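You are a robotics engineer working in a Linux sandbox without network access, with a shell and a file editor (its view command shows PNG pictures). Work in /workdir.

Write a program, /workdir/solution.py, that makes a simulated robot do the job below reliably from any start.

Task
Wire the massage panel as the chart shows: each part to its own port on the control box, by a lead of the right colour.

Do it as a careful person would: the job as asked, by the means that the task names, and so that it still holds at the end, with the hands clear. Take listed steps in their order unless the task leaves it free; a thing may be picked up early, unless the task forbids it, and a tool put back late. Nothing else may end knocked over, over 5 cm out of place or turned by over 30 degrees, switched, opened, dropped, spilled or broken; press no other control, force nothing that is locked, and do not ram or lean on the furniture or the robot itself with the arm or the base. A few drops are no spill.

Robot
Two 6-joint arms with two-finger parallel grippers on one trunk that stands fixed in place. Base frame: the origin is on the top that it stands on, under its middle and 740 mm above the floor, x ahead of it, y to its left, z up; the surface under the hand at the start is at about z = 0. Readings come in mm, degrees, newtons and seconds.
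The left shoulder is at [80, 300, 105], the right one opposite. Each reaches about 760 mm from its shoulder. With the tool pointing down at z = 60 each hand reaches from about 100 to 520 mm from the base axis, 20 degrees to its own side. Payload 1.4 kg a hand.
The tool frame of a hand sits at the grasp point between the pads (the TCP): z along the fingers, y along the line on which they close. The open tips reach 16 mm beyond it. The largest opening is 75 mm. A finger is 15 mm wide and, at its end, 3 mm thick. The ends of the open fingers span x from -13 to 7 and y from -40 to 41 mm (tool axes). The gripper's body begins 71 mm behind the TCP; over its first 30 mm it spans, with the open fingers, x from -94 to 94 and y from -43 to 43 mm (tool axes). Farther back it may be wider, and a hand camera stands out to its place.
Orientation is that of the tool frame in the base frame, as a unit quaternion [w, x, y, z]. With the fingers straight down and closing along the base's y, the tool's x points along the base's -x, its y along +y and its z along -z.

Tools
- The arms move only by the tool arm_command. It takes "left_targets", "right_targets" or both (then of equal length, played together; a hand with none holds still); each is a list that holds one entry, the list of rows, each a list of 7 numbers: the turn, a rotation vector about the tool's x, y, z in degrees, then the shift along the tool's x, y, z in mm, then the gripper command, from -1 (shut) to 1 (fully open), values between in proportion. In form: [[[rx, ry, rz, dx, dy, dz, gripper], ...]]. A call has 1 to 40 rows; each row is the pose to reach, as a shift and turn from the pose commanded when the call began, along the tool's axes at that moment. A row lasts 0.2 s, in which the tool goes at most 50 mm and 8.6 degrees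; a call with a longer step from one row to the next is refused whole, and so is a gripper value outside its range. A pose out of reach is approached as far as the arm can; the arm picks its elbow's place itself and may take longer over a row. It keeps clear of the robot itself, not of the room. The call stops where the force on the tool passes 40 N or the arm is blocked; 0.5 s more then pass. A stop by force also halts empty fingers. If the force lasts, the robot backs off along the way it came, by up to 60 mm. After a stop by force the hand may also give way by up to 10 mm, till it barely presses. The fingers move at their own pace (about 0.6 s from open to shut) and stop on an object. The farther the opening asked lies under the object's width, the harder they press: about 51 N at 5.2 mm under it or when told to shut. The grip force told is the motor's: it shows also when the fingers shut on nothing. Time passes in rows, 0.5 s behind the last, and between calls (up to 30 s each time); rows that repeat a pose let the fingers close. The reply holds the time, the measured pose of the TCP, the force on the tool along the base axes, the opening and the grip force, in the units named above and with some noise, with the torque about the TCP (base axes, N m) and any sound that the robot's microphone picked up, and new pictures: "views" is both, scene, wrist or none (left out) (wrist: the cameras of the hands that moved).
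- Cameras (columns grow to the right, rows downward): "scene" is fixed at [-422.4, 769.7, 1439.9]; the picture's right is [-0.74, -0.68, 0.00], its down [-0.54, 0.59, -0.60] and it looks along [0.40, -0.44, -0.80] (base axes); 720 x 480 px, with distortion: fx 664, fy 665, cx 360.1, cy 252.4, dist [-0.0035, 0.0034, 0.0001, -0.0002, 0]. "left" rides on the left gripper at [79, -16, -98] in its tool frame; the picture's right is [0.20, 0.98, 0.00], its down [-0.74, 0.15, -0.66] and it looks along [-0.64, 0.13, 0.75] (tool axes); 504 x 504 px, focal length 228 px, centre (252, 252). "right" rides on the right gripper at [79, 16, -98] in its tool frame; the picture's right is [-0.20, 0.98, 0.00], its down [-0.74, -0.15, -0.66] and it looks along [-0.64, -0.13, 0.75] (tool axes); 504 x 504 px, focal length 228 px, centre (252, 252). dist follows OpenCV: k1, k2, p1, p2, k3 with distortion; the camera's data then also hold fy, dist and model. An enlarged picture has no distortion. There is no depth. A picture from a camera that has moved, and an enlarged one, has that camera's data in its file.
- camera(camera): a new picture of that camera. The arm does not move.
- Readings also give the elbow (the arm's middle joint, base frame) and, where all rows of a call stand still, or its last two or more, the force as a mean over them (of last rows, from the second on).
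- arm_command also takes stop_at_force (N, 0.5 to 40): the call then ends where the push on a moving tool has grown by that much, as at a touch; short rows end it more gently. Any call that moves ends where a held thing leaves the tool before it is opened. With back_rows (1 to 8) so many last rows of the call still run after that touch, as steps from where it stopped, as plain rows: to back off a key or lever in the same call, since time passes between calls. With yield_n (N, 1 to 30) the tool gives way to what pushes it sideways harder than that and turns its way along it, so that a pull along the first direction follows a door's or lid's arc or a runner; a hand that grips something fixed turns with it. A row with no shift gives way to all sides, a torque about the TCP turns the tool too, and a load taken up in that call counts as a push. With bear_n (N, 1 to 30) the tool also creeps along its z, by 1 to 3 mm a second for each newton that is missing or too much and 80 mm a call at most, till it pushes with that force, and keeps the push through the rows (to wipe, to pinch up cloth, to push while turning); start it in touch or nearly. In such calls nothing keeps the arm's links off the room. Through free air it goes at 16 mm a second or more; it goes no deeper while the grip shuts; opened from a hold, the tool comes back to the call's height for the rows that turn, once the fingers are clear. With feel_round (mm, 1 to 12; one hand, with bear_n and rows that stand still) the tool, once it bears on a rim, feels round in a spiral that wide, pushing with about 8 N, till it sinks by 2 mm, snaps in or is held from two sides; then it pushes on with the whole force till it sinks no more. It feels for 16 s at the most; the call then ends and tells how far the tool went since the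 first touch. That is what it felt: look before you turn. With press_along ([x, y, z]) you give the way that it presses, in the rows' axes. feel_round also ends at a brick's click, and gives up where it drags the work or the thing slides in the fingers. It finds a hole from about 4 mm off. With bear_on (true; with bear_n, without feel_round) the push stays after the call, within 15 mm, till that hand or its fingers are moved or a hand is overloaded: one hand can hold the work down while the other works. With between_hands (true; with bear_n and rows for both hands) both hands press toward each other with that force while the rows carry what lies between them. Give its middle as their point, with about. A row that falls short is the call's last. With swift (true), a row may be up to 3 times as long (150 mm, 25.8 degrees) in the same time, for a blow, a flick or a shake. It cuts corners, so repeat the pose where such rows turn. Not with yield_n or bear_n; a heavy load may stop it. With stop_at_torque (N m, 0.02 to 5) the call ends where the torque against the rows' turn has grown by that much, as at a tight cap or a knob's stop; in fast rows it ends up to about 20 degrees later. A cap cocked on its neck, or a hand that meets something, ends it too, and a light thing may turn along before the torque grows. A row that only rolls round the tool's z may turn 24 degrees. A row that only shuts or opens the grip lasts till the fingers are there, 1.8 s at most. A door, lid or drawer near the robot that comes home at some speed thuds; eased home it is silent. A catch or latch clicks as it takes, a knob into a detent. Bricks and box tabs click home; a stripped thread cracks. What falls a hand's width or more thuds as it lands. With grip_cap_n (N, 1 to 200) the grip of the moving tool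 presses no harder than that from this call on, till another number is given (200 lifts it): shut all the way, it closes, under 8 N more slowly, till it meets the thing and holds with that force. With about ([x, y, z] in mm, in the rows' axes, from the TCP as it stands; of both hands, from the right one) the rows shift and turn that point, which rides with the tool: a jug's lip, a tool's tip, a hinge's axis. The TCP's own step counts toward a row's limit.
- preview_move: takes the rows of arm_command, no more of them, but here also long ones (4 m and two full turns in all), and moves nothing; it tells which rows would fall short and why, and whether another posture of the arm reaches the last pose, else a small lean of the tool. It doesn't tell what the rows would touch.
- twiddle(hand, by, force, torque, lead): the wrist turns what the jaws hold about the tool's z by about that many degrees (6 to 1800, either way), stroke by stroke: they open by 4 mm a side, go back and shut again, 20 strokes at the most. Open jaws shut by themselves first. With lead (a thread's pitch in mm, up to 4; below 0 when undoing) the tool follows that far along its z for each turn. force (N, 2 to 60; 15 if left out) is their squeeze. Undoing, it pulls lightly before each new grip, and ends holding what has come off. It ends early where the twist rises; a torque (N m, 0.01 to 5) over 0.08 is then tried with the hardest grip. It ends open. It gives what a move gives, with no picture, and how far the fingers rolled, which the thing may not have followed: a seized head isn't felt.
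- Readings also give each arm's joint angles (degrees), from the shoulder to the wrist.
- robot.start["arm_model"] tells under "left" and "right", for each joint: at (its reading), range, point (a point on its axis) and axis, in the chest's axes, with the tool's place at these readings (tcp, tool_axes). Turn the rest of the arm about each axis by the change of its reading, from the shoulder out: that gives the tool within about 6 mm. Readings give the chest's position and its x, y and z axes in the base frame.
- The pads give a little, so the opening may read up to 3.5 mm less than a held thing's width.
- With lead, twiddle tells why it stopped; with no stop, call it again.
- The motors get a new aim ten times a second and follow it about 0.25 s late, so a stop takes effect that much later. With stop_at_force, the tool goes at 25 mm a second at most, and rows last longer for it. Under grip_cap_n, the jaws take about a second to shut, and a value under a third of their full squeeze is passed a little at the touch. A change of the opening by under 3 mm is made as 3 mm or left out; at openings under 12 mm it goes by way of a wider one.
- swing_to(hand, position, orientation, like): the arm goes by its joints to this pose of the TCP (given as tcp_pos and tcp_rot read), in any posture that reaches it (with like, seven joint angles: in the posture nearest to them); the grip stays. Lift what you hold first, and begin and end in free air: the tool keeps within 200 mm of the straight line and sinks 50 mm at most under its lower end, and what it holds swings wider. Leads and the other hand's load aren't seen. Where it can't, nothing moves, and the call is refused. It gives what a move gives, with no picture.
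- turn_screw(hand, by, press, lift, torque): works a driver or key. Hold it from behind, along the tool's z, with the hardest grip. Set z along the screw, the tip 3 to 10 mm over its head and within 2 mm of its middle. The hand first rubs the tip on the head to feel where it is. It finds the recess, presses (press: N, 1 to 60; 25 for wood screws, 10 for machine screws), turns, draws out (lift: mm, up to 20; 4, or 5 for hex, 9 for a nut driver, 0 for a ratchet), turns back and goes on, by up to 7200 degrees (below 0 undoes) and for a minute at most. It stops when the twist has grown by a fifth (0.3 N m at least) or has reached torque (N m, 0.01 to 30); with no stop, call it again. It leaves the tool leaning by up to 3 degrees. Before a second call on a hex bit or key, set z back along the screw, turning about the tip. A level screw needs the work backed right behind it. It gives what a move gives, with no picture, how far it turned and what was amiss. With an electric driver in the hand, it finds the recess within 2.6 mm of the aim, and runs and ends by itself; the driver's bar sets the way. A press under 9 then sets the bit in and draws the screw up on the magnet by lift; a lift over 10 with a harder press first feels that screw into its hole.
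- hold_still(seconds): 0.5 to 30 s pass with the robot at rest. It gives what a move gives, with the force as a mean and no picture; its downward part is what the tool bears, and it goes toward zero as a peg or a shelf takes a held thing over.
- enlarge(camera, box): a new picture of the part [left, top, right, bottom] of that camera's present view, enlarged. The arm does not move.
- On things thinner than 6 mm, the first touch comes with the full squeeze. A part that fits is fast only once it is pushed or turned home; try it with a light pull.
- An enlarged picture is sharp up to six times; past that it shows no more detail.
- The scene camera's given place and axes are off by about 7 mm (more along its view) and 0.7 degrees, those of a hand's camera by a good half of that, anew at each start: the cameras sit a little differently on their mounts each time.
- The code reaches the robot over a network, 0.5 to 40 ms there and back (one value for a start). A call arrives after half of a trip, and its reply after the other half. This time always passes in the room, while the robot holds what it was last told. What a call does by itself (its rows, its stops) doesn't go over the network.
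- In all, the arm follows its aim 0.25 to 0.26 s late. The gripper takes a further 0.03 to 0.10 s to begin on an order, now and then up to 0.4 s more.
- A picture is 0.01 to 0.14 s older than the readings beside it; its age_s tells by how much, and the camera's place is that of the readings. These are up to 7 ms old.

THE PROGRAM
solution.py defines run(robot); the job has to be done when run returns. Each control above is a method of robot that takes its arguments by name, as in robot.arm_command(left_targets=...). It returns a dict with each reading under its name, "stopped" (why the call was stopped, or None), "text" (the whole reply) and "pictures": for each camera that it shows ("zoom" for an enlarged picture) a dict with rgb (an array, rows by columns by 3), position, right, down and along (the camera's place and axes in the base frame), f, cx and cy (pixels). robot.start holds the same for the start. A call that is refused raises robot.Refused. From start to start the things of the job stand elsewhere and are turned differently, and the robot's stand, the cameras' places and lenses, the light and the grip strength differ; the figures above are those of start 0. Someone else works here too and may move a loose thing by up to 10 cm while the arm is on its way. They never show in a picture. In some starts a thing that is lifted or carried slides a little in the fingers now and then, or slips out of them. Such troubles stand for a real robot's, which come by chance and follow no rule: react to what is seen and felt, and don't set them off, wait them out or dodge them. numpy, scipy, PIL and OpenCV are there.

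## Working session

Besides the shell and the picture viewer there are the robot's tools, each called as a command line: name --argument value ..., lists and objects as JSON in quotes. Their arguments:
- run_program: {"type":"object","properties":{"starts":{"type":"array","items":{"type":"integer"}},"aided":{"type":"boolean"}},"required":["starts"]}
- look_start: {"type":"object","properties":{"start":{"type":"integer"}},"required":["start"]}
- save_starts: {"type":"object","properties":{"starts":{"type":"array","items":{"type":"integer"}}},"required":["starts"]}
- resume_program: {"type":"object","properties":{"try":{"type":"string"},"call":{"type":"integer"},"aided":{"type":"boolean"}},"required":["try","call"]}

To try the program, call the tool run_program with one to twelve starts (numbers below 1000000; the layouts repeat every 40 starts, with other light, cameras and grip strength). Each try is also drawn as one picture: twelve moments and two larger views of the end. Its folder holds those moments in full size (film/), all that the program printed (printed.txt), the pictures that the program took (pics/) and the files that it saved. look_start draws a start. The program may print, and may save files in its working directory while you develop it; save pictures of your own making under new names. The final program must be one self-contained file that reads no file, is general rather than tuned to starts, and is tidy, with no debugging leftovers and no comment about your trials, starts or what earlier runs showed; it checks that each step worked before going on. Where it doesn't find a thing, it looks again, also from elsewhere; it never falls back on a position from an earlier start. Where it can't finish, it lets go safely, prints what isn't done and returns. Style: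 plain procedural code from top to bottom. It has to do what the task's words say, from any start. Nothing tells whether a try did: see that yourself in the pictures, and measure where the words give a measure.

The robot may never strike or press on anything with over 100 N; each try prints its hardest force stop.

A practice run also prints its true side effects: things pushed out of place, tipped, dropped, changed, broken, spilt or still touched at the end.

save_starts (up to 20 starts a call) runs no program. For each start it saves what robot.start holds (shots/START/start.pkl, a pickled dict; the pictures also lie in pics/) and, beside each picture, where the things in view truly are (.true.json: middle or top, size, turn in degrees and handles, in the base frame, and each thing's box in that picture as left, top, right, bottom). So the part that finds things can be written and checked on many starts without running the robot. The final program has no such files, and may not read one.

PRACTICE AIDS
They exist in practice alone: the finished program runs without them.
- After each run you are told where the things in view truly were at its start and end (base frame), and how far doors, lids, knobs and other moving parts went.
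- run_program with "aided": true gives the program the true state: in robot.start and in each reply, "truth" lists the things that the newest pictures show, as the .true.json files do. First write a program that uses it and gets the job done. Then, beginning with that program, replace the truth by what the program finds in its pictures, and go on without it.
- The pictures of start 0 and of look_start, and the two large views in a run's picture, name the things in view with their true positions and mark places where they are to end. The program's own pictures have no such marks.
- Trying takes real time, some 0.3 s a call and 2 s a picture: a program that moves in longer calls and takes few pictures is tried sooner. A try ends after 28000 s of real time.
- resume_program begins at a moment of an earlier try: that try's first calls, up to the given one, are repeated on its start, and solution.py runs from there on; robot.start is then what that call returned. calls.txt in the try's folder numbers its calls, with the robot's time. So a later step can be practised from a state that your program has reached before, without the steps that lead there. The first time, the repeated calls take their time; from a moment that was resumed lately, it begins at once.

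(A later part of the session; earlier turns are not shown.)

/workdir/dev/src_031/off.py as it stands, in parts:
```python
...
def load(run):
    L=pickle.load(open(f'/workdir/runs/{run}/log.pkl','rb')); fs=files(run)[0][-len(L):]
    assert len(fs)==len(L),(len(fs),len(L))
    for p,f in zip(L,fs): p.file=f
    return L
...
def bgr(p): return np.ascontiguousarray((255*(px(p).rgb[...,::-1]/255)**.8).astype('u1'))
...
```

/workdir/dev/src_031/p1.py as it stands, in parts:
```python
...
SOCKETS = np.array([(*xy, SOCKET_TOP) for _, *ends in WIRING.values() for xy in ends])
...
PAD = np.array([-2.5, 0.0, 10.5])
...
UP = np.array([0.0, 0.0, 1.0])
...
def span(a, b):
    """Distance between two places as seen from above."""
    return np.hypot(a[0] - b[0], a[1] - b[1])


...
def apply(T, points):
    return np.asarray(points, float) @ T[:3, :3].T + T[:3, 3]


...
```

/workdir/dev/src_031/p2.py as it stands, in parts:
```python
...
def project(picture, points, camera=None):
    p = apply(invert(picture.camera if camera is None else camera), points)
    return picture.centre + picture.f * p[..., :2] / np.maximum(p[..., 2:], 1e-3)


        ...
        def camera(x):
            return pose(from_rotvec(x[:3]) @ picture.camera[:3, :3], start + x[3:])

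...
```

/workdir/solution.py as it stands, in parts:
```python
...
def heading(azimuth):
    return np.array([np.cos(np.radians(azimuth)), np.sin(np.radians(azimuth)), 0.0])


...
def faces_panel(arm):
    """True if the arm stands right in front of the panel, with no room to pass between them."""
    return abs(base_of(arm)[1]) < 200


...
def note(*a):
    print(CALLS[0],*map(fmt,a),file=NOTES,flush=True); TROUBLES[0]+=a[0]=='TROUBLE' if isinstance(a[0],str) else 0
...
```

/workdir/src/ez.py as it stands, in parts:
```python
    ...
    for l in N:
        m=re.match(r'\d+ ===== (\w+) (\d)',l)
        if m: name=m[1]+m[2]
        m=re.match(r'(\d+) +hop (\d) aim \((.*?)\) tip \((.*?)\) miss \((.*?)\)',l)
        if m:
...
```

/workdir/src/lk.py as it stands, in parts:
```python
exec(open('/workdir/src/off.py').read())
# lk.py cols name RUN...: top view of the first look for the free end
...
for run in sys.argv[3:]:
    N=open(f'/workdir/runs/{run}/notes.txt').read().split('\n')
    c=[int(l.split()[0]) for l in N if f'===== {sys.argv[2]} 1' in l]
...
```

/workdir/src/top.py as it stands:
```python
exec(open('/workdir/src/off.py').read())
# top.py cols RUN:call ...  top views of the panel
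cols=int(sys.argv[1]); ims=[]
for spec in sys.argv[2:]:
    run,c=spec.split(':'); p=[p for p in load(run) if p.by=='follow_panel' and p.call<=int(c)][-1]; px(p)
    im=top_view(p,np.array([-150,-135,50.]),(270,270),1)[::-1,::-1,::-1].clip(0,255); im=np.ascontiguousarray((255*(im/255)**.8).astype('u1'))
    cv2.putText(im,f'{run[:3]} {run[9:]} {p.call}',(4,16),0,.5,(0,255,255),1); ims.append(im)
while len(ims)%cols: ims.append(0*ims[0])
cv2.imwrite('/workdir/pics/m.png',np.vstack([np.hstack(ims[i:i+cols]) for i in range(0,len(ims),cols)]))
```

View /workdir/pics/m.png

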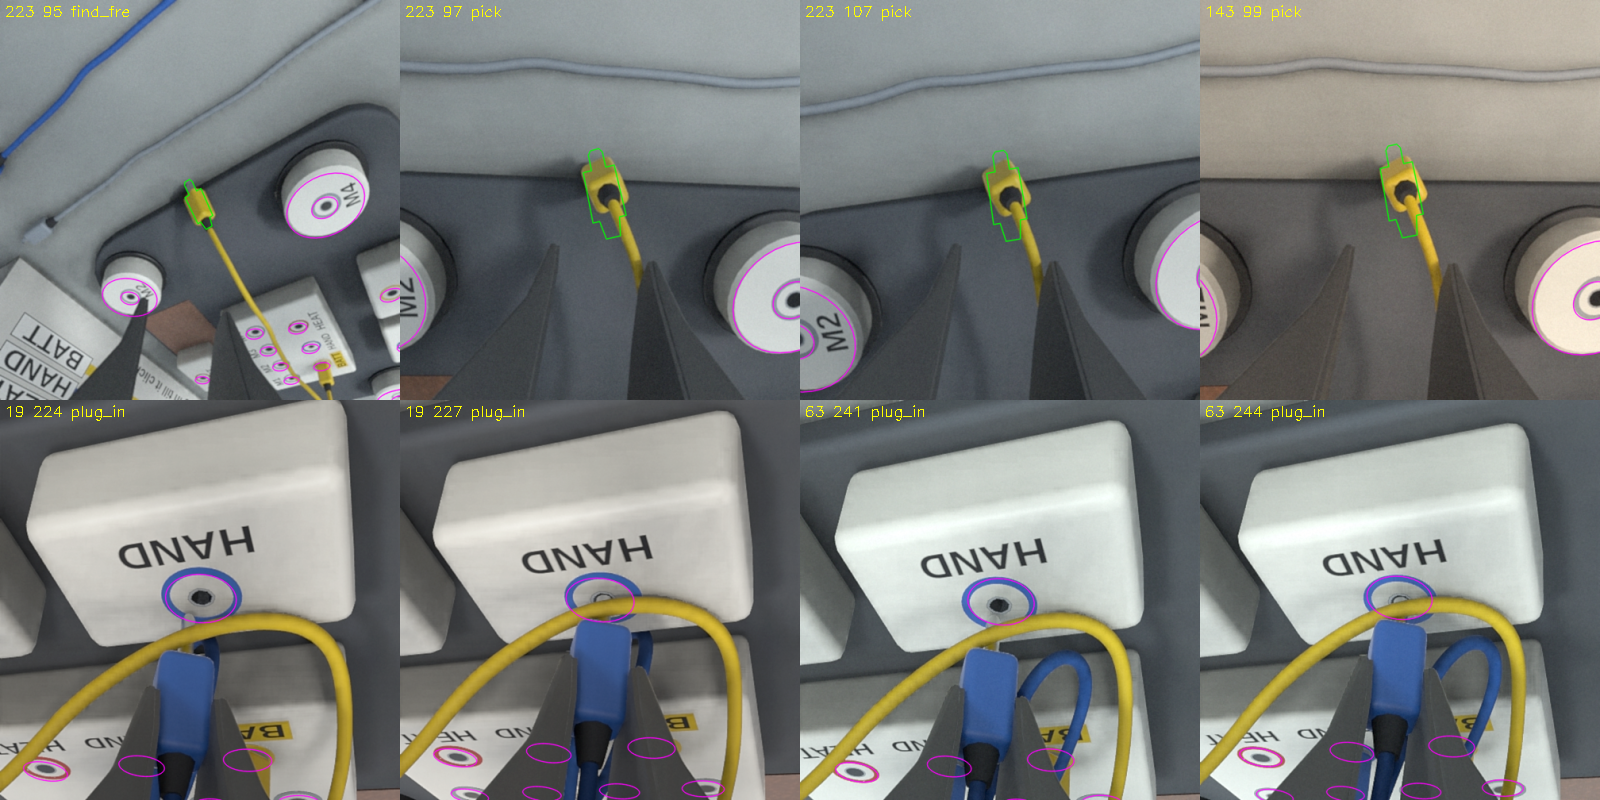

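```bash
cd /workdir/src; cat > b.py <<'E'
exec(open('/workdir/src/off.py').read())
for run in sys.argv[1:]:
    try: L=load(run)
    except Exception: continue
    C=L[3].error[6:9]*[1,1,0]; zs=[]
    for p in L:
        if p.tag=='insert': continue
        for t in p.truth:
            if t['name']=='blue plug' and span(t['centre']+C,(-101,40))<12 and t['centre'][2]<56: zs.append((t['centre'][2],t.get('tilt')))
    print(run,sorted(set(zs)))
E
python3 b.py 034_start19 034_start63 034_start99 031_start29 031_start9 031_start21 031_start10; python3 - <<'E'
import cv2,numpy as np,glob
ims=[]
for r in ('034_start19','034_start63'):
    fs=sorted(glob.glob(f'/workdir/runs/{r}/pics/*.png'),key=lambda f:int(f.split('/')[-1].split('_')[0]))
    im=cv2.imread(fs[-1]); print(fs[-1],im.shape); ims.append(cv2.resize(im[200:420,140:380],None,fx=3,fy=3,interpolation=cv2.INTER_CUBIC))
cv2.imwrite('/workdir/pics/m.png',np.hstack(ims))
E
```

```text
034_start19 []
034_start63 []
034_start99 []
031_start29 []
031_start9 []
031_start21 []
031_start10 []
/workdir/runs/034_start19/pics/270_left.png (504, 504, 3)
/workdir/runs/034_start63/pics/289_left.png (504, 504, 3)
```

```bash
cd /workdir/src; python3 - <<'E'
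exec(open('/workdir/src/off.py').read())
for run in ('034_start19','034_start63','034_start99','031_start29','031_start21'):
    L=load(run); C=L[3].error[6:9]*[1,1,0]
    print(run,C,[(np.round(t['centre']+C),t.get('tilt')) for t in L[-1].truth if t['name']=='blue plug'])
E
```

```text
034_start19 [-377.34 -387.71   -0.  ] []
034_start63 [-387.45 -385.53    0.  ] []
034_start99 [-381.17 -380.82   -0.  ] []
031_start29 [-364.53  -29.46    0.  ] []
031_start21 [-384.2   -35.22   -0.  ] []
```

View /workdir/pics/m.png

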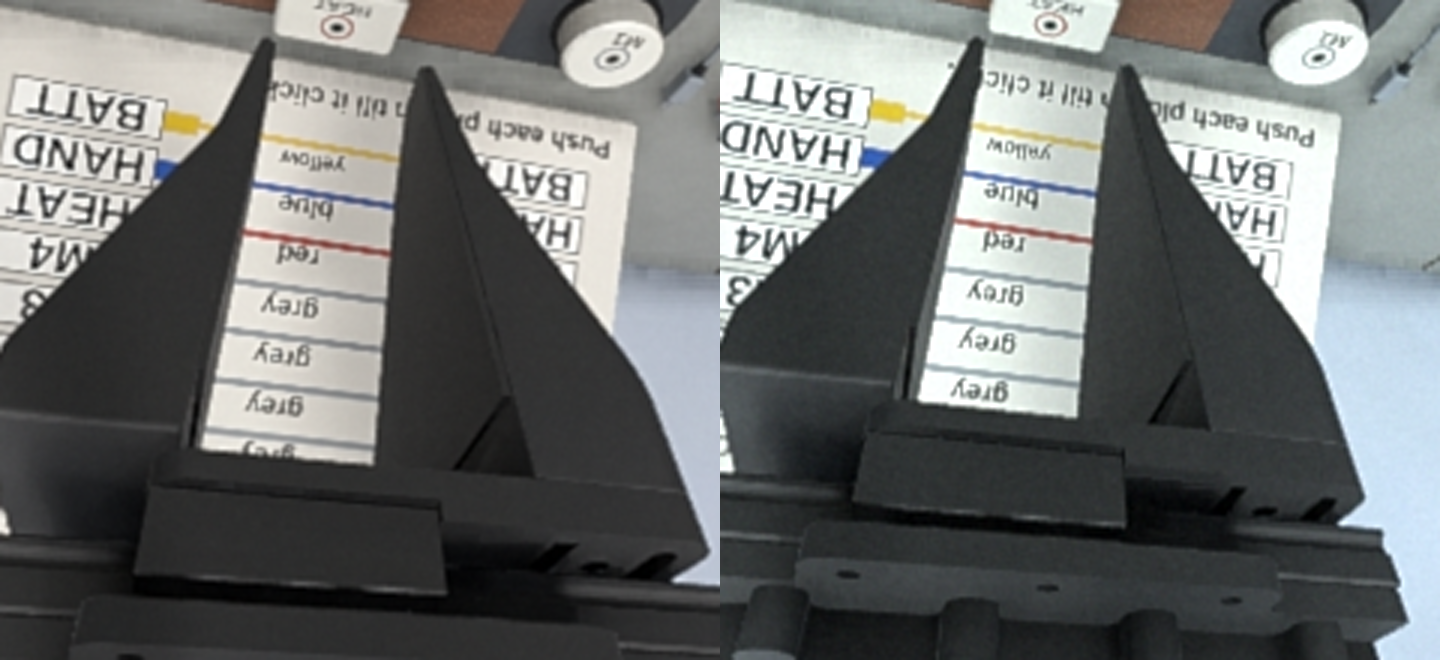

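```bash
cd /workdir/src; ls ../runs/034_start19 ../runs/034_start19/film; python3 - <<'E'
exec(open('/workdir/src/off.py').read())
for run in ('034_start19','034_start63'):
    L=load(run); C=L[3].error[6:9]*[1,1,0]
    for p in L[-3:]: print(run,p.call,p.tag,[(t['name'],np.round(t['centre']+C),t.get('tilt')) for t in p.truth if 'grey' not in t['name']])
E
```

```text
../runs/034_start19:
calls.txt
film
film.png
job136.pkl
job183.pkl
job235.pkl
job32.pkl
job83.pkl
log.pkl
notes.txt
pics
printed.txt
solution.py

../runs/034_start19/film:
00_0s.png
01_18s.png
02_46s.png
03_68s.png
04_86s.png
05_107s.png
06_137s.png
07_163s.png
08_194s.png
09_232s.png
10_296s.png
11_336s.png
034_start19 224 insert [('red plug', array([-165.,  256.,    6.]), 90), ('red plug', array([123., 256.,   6.]), 90)]
034_start19 227 insert [('red plug', array([-165.,  256.,    6.]), 90), ('red plug', array([123., 256.,   6.]), 90)]
034_start19 235 look_at_panel [('red plug', array([-165.,  256.,    6.]), 90), ('red plug', array([123., 256.,   6.]), 90)]
034_start63 241 insert [('red plug', array([-187.,  264.,    6.]), 90), ('red plug', array([101., 267.,   6.]), 90)]
034_start63 244 insert [('red plug', array([-187.,  264.,    6.]), 90), ('red plug', array([101., 267.,   6.]), 90)]
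034_start63 253 look_at_panel [('red plug', array([-187.,  264.,    6.]), 90), ('red plug', array([101., 267.,   6.]), 90)]
```

```bash
cd /workdir/src; python3 - <<'E'
exec(open('/workdir/src/off.py').read())
ims=[]
for r in ('034_start19','034_start63'):
    p=load(r)[-1]; u,v=project(p,np.array([-80,40,45.])).astype(int); im=bgr(p)
    a=cv2.resize(im[max(v-50,0):max(v-50,0)+100,u-50:u+50],(500,500),interpolation=cv2.INTER_CUBIC)
    f=cv2.imread(sorted(glob.glob(f'/workdir/runs/{r}/film/*'))[-1]); print(f.shape)
    F=cv2.imread(f'/workdir/runs/{r}/film.png'); print(F.shape)
    h=F.shape[0]; b=F[int(h*.55):]; b=cv2.resize(b,(int(b.shape[1]*500/b.shape[0]),500))
    ims.append(np.hstack([a,b]))
cv2.imwrite('/workdir/pics/m.png',np.vstack(ims))
E
```

```text
(400, 640, 3)
(1000, 1280, 3)
(400, 640, 3)
(1000, 1280, 3)
```

View /workdir/pics/m.png

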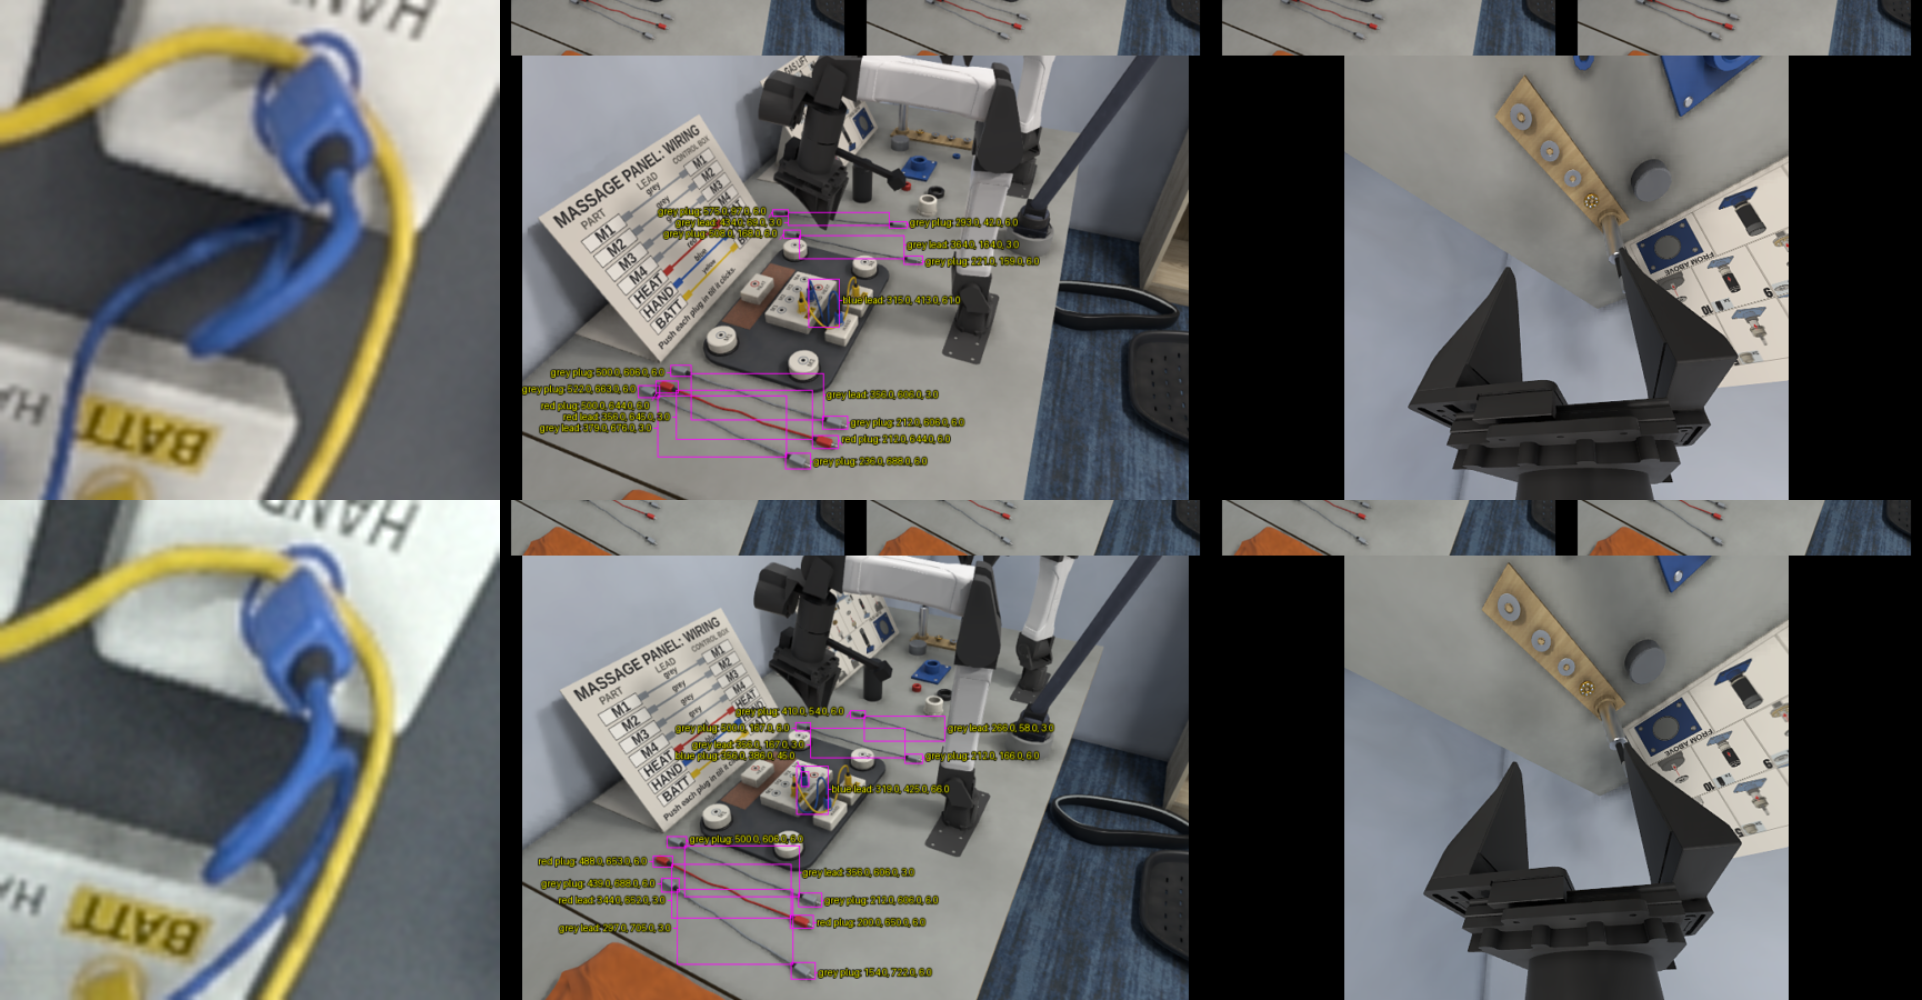

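```bash
cd /workdir/src; cat > lh.py <<'E'
exec(open('/workdir/src/off.py').read())
import re
# lh.py cols size STAGE(regex) RUN...: last hop picture before each click
cols,size=map(int,sys.argv[1:3]); ims=[]
for run in sys.argv[4:]:
    try: P={p.call:p for p in load(run)}
    except Exception: continue
    for l in open(f'/workdir/runs/{run}/notes.txt'):
        m=re.match(r'\d+ ===== (\w+) (\d)',l)
        if m: name=m[1]+'.'+m[2]
        m=re.match(r'(\d+) +hop',l)
        if m: c=int(m[1])
        if ' feel ' in l and l.strip().endswith('True') and re.search(sys.argv[3],name):
            p=P[c]; s=min(SOCKETS,key=lambda s:span(s,apply(p.tool,PAD))); u,v=project(p,s+6*UP); r=17*p.f/np.linalg.norm(p.camera[:3,3]-s)
            im=cv2.resize(cv2.getRectSubPix(bgr(p),(int(2*r),int(2*r)),(float(u),float(v))),(size,size),interpolation=cv2.INTER_AREA)
            cv2.putText(im,f'{run[1:3]}/{run[9:]} {name}',(2,12),0,.4,(0,255,0),1); ims.append(im)
while len(ims)%cols: ims.append(0*ims[0])
cv2.imwrite('/workdir/pics/m.png',np.vstack([np.hstack(ims[i:i+cols]) for i in range(0,len(ims),cols)]))
E
python3 lh.py 12 140 'HAND|BATT.1' $(ls ../runs | grep '^031_\|^028_')
```

```text
(no output)
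```

View /workdir/pics/m.png

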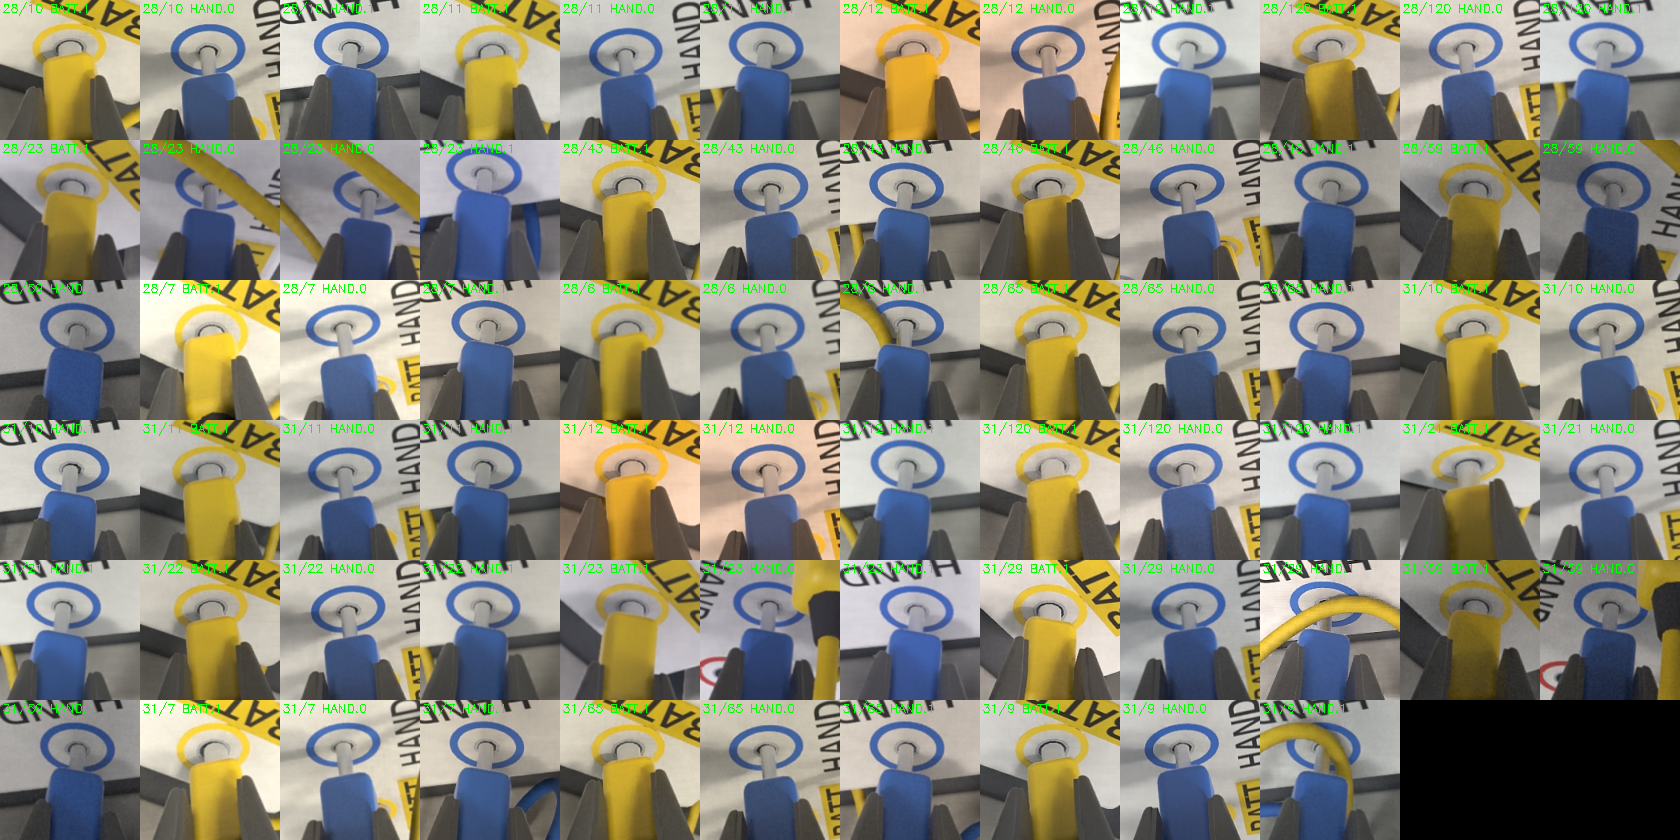

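```bash
cd /workdir/src; python3 lh.py 15 112 'M|HEAT' $(ls ../runs | grep '^031_'); cp ../pics/m.png ../pics/m2.png; python3 top.py 6 $(for r in $(ls ../runs | grep '^031_\|^028_' | grep -v '028_start9$\|start23\|start59\|028_start11'); do echo $r:$(awk '/===== M1 0/{print $1; exit}' ../runs/$r/notes.txt); done)
```

```text
(no output)
```

View /workdir/pics/m2.png

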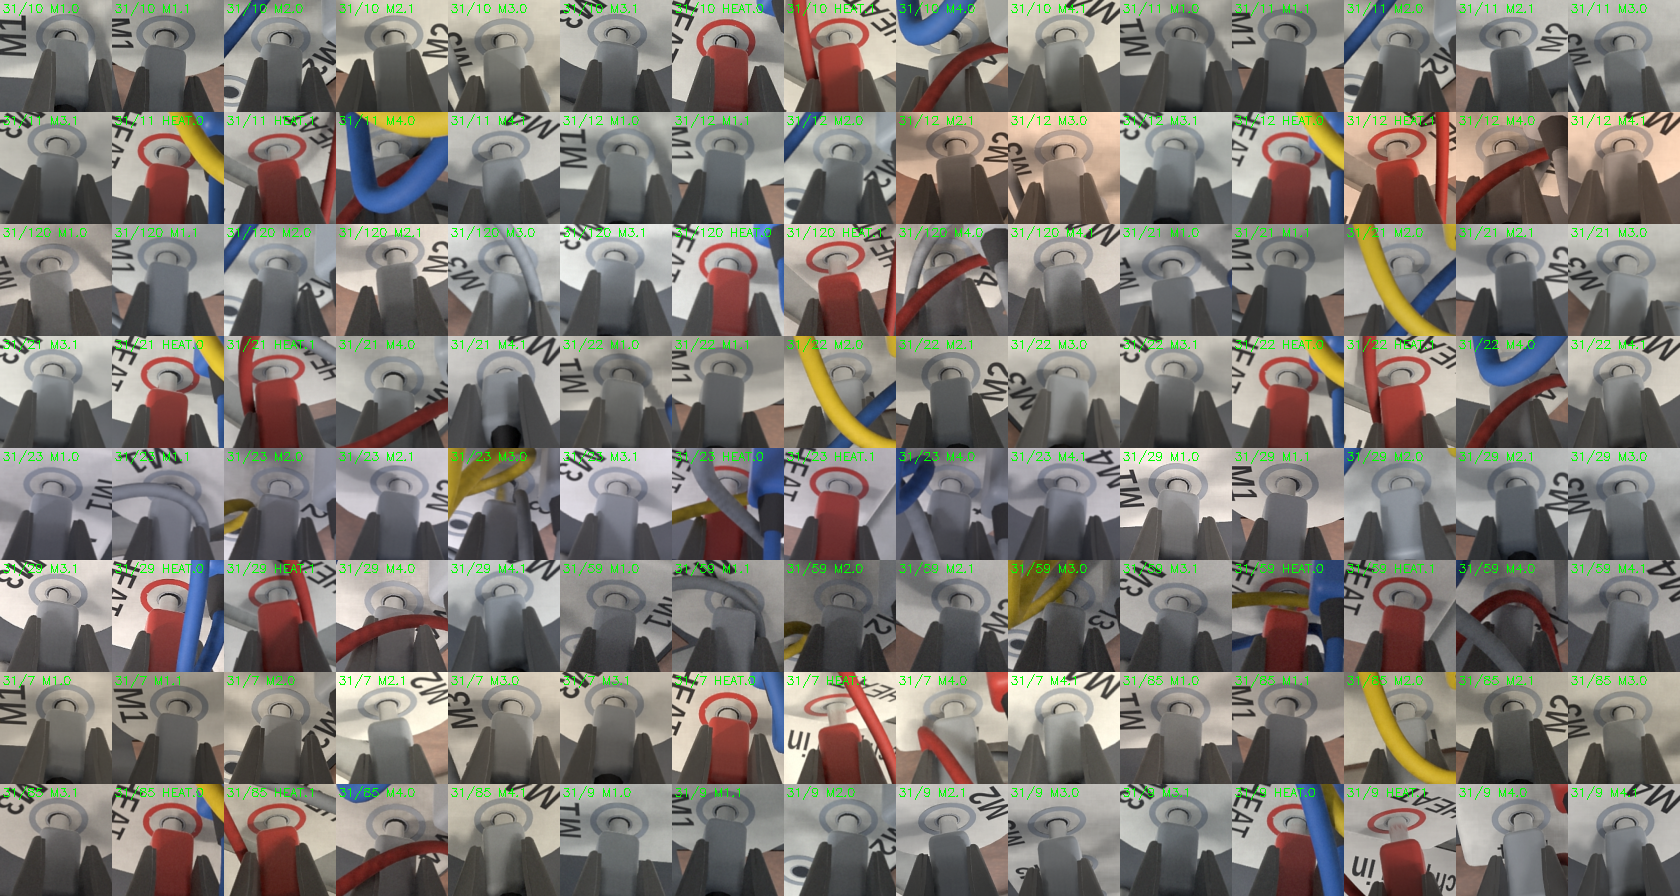

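View /workdir/pics/m.png

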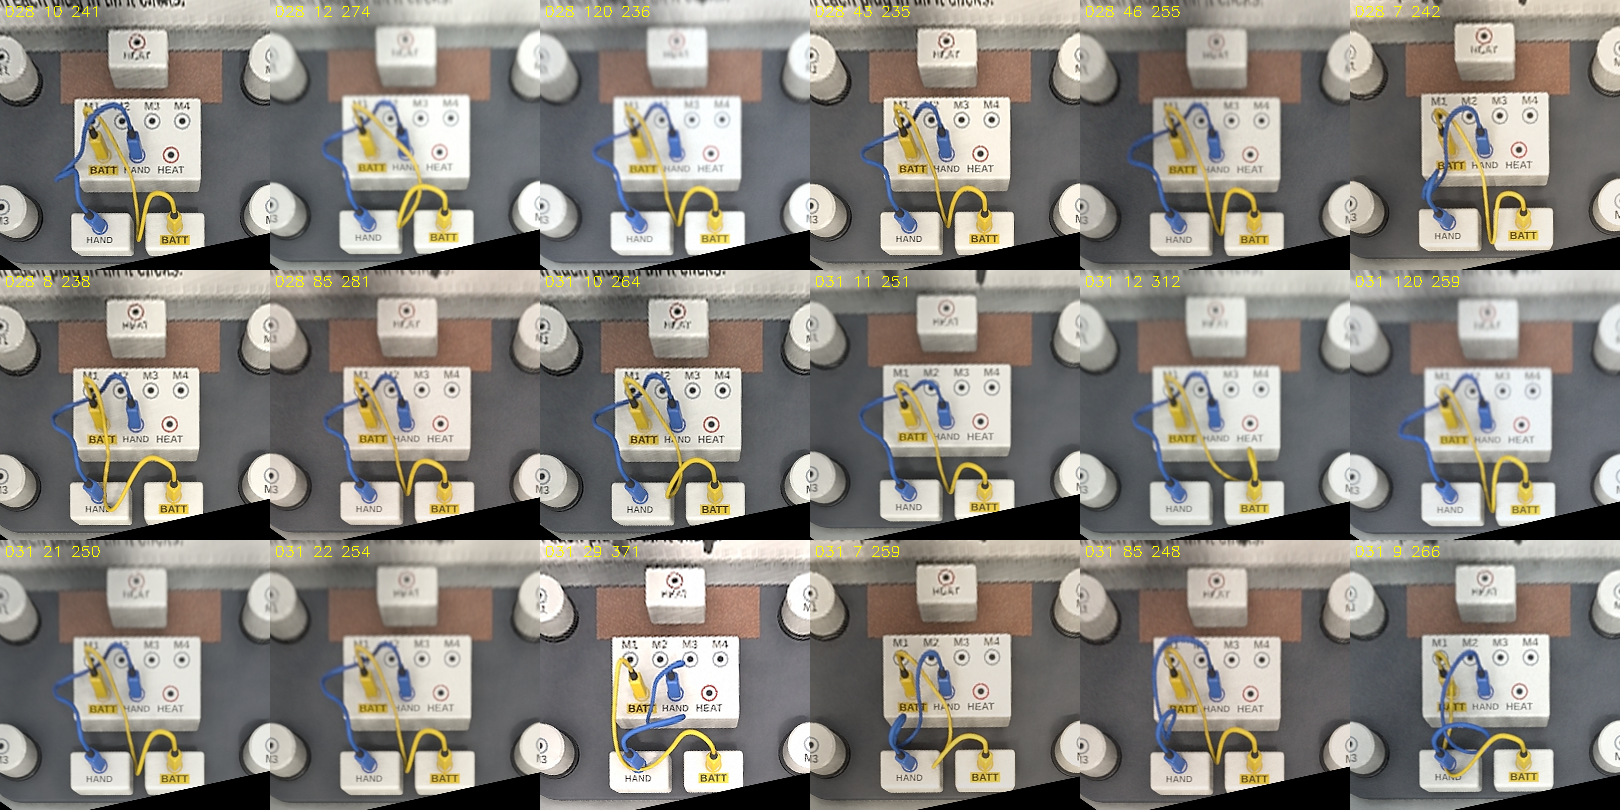

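```bash
cd /workdir/src; rm -rf ../dev/var/*; LIMIT=3 UPTO=M1 ./mk; cat >> ../solution.py <<'E'
import os,random
def choose(key):
    for k in range(12):
        try: os.mkdir(f'/workdir/dev/var/{key}_{k}'); return k%2
        except FileExistsError: pass
        except OSError: break
    return random.SystemRandom().randrange(2)
_pi=plug_in
def plug_in(job,plan,socket,anchor=None):
    if not anchor and faces_panel(plan.arm): plan.spot[:2]=np.array(socket)+215*heading(135)[:2]; plan.azimuth=-55
    if anchor and socket==(-101,-40):
        v=choose(plan.arm.name+str(faces_panel(plan.arm))); note('VARIANT',v); plan.azimuth+=(-45,-85)[v]
    return _pi(job,plan,socket,anchor)
E
python3 -m py_compile ../solution.py
```

```text
(no output)
```

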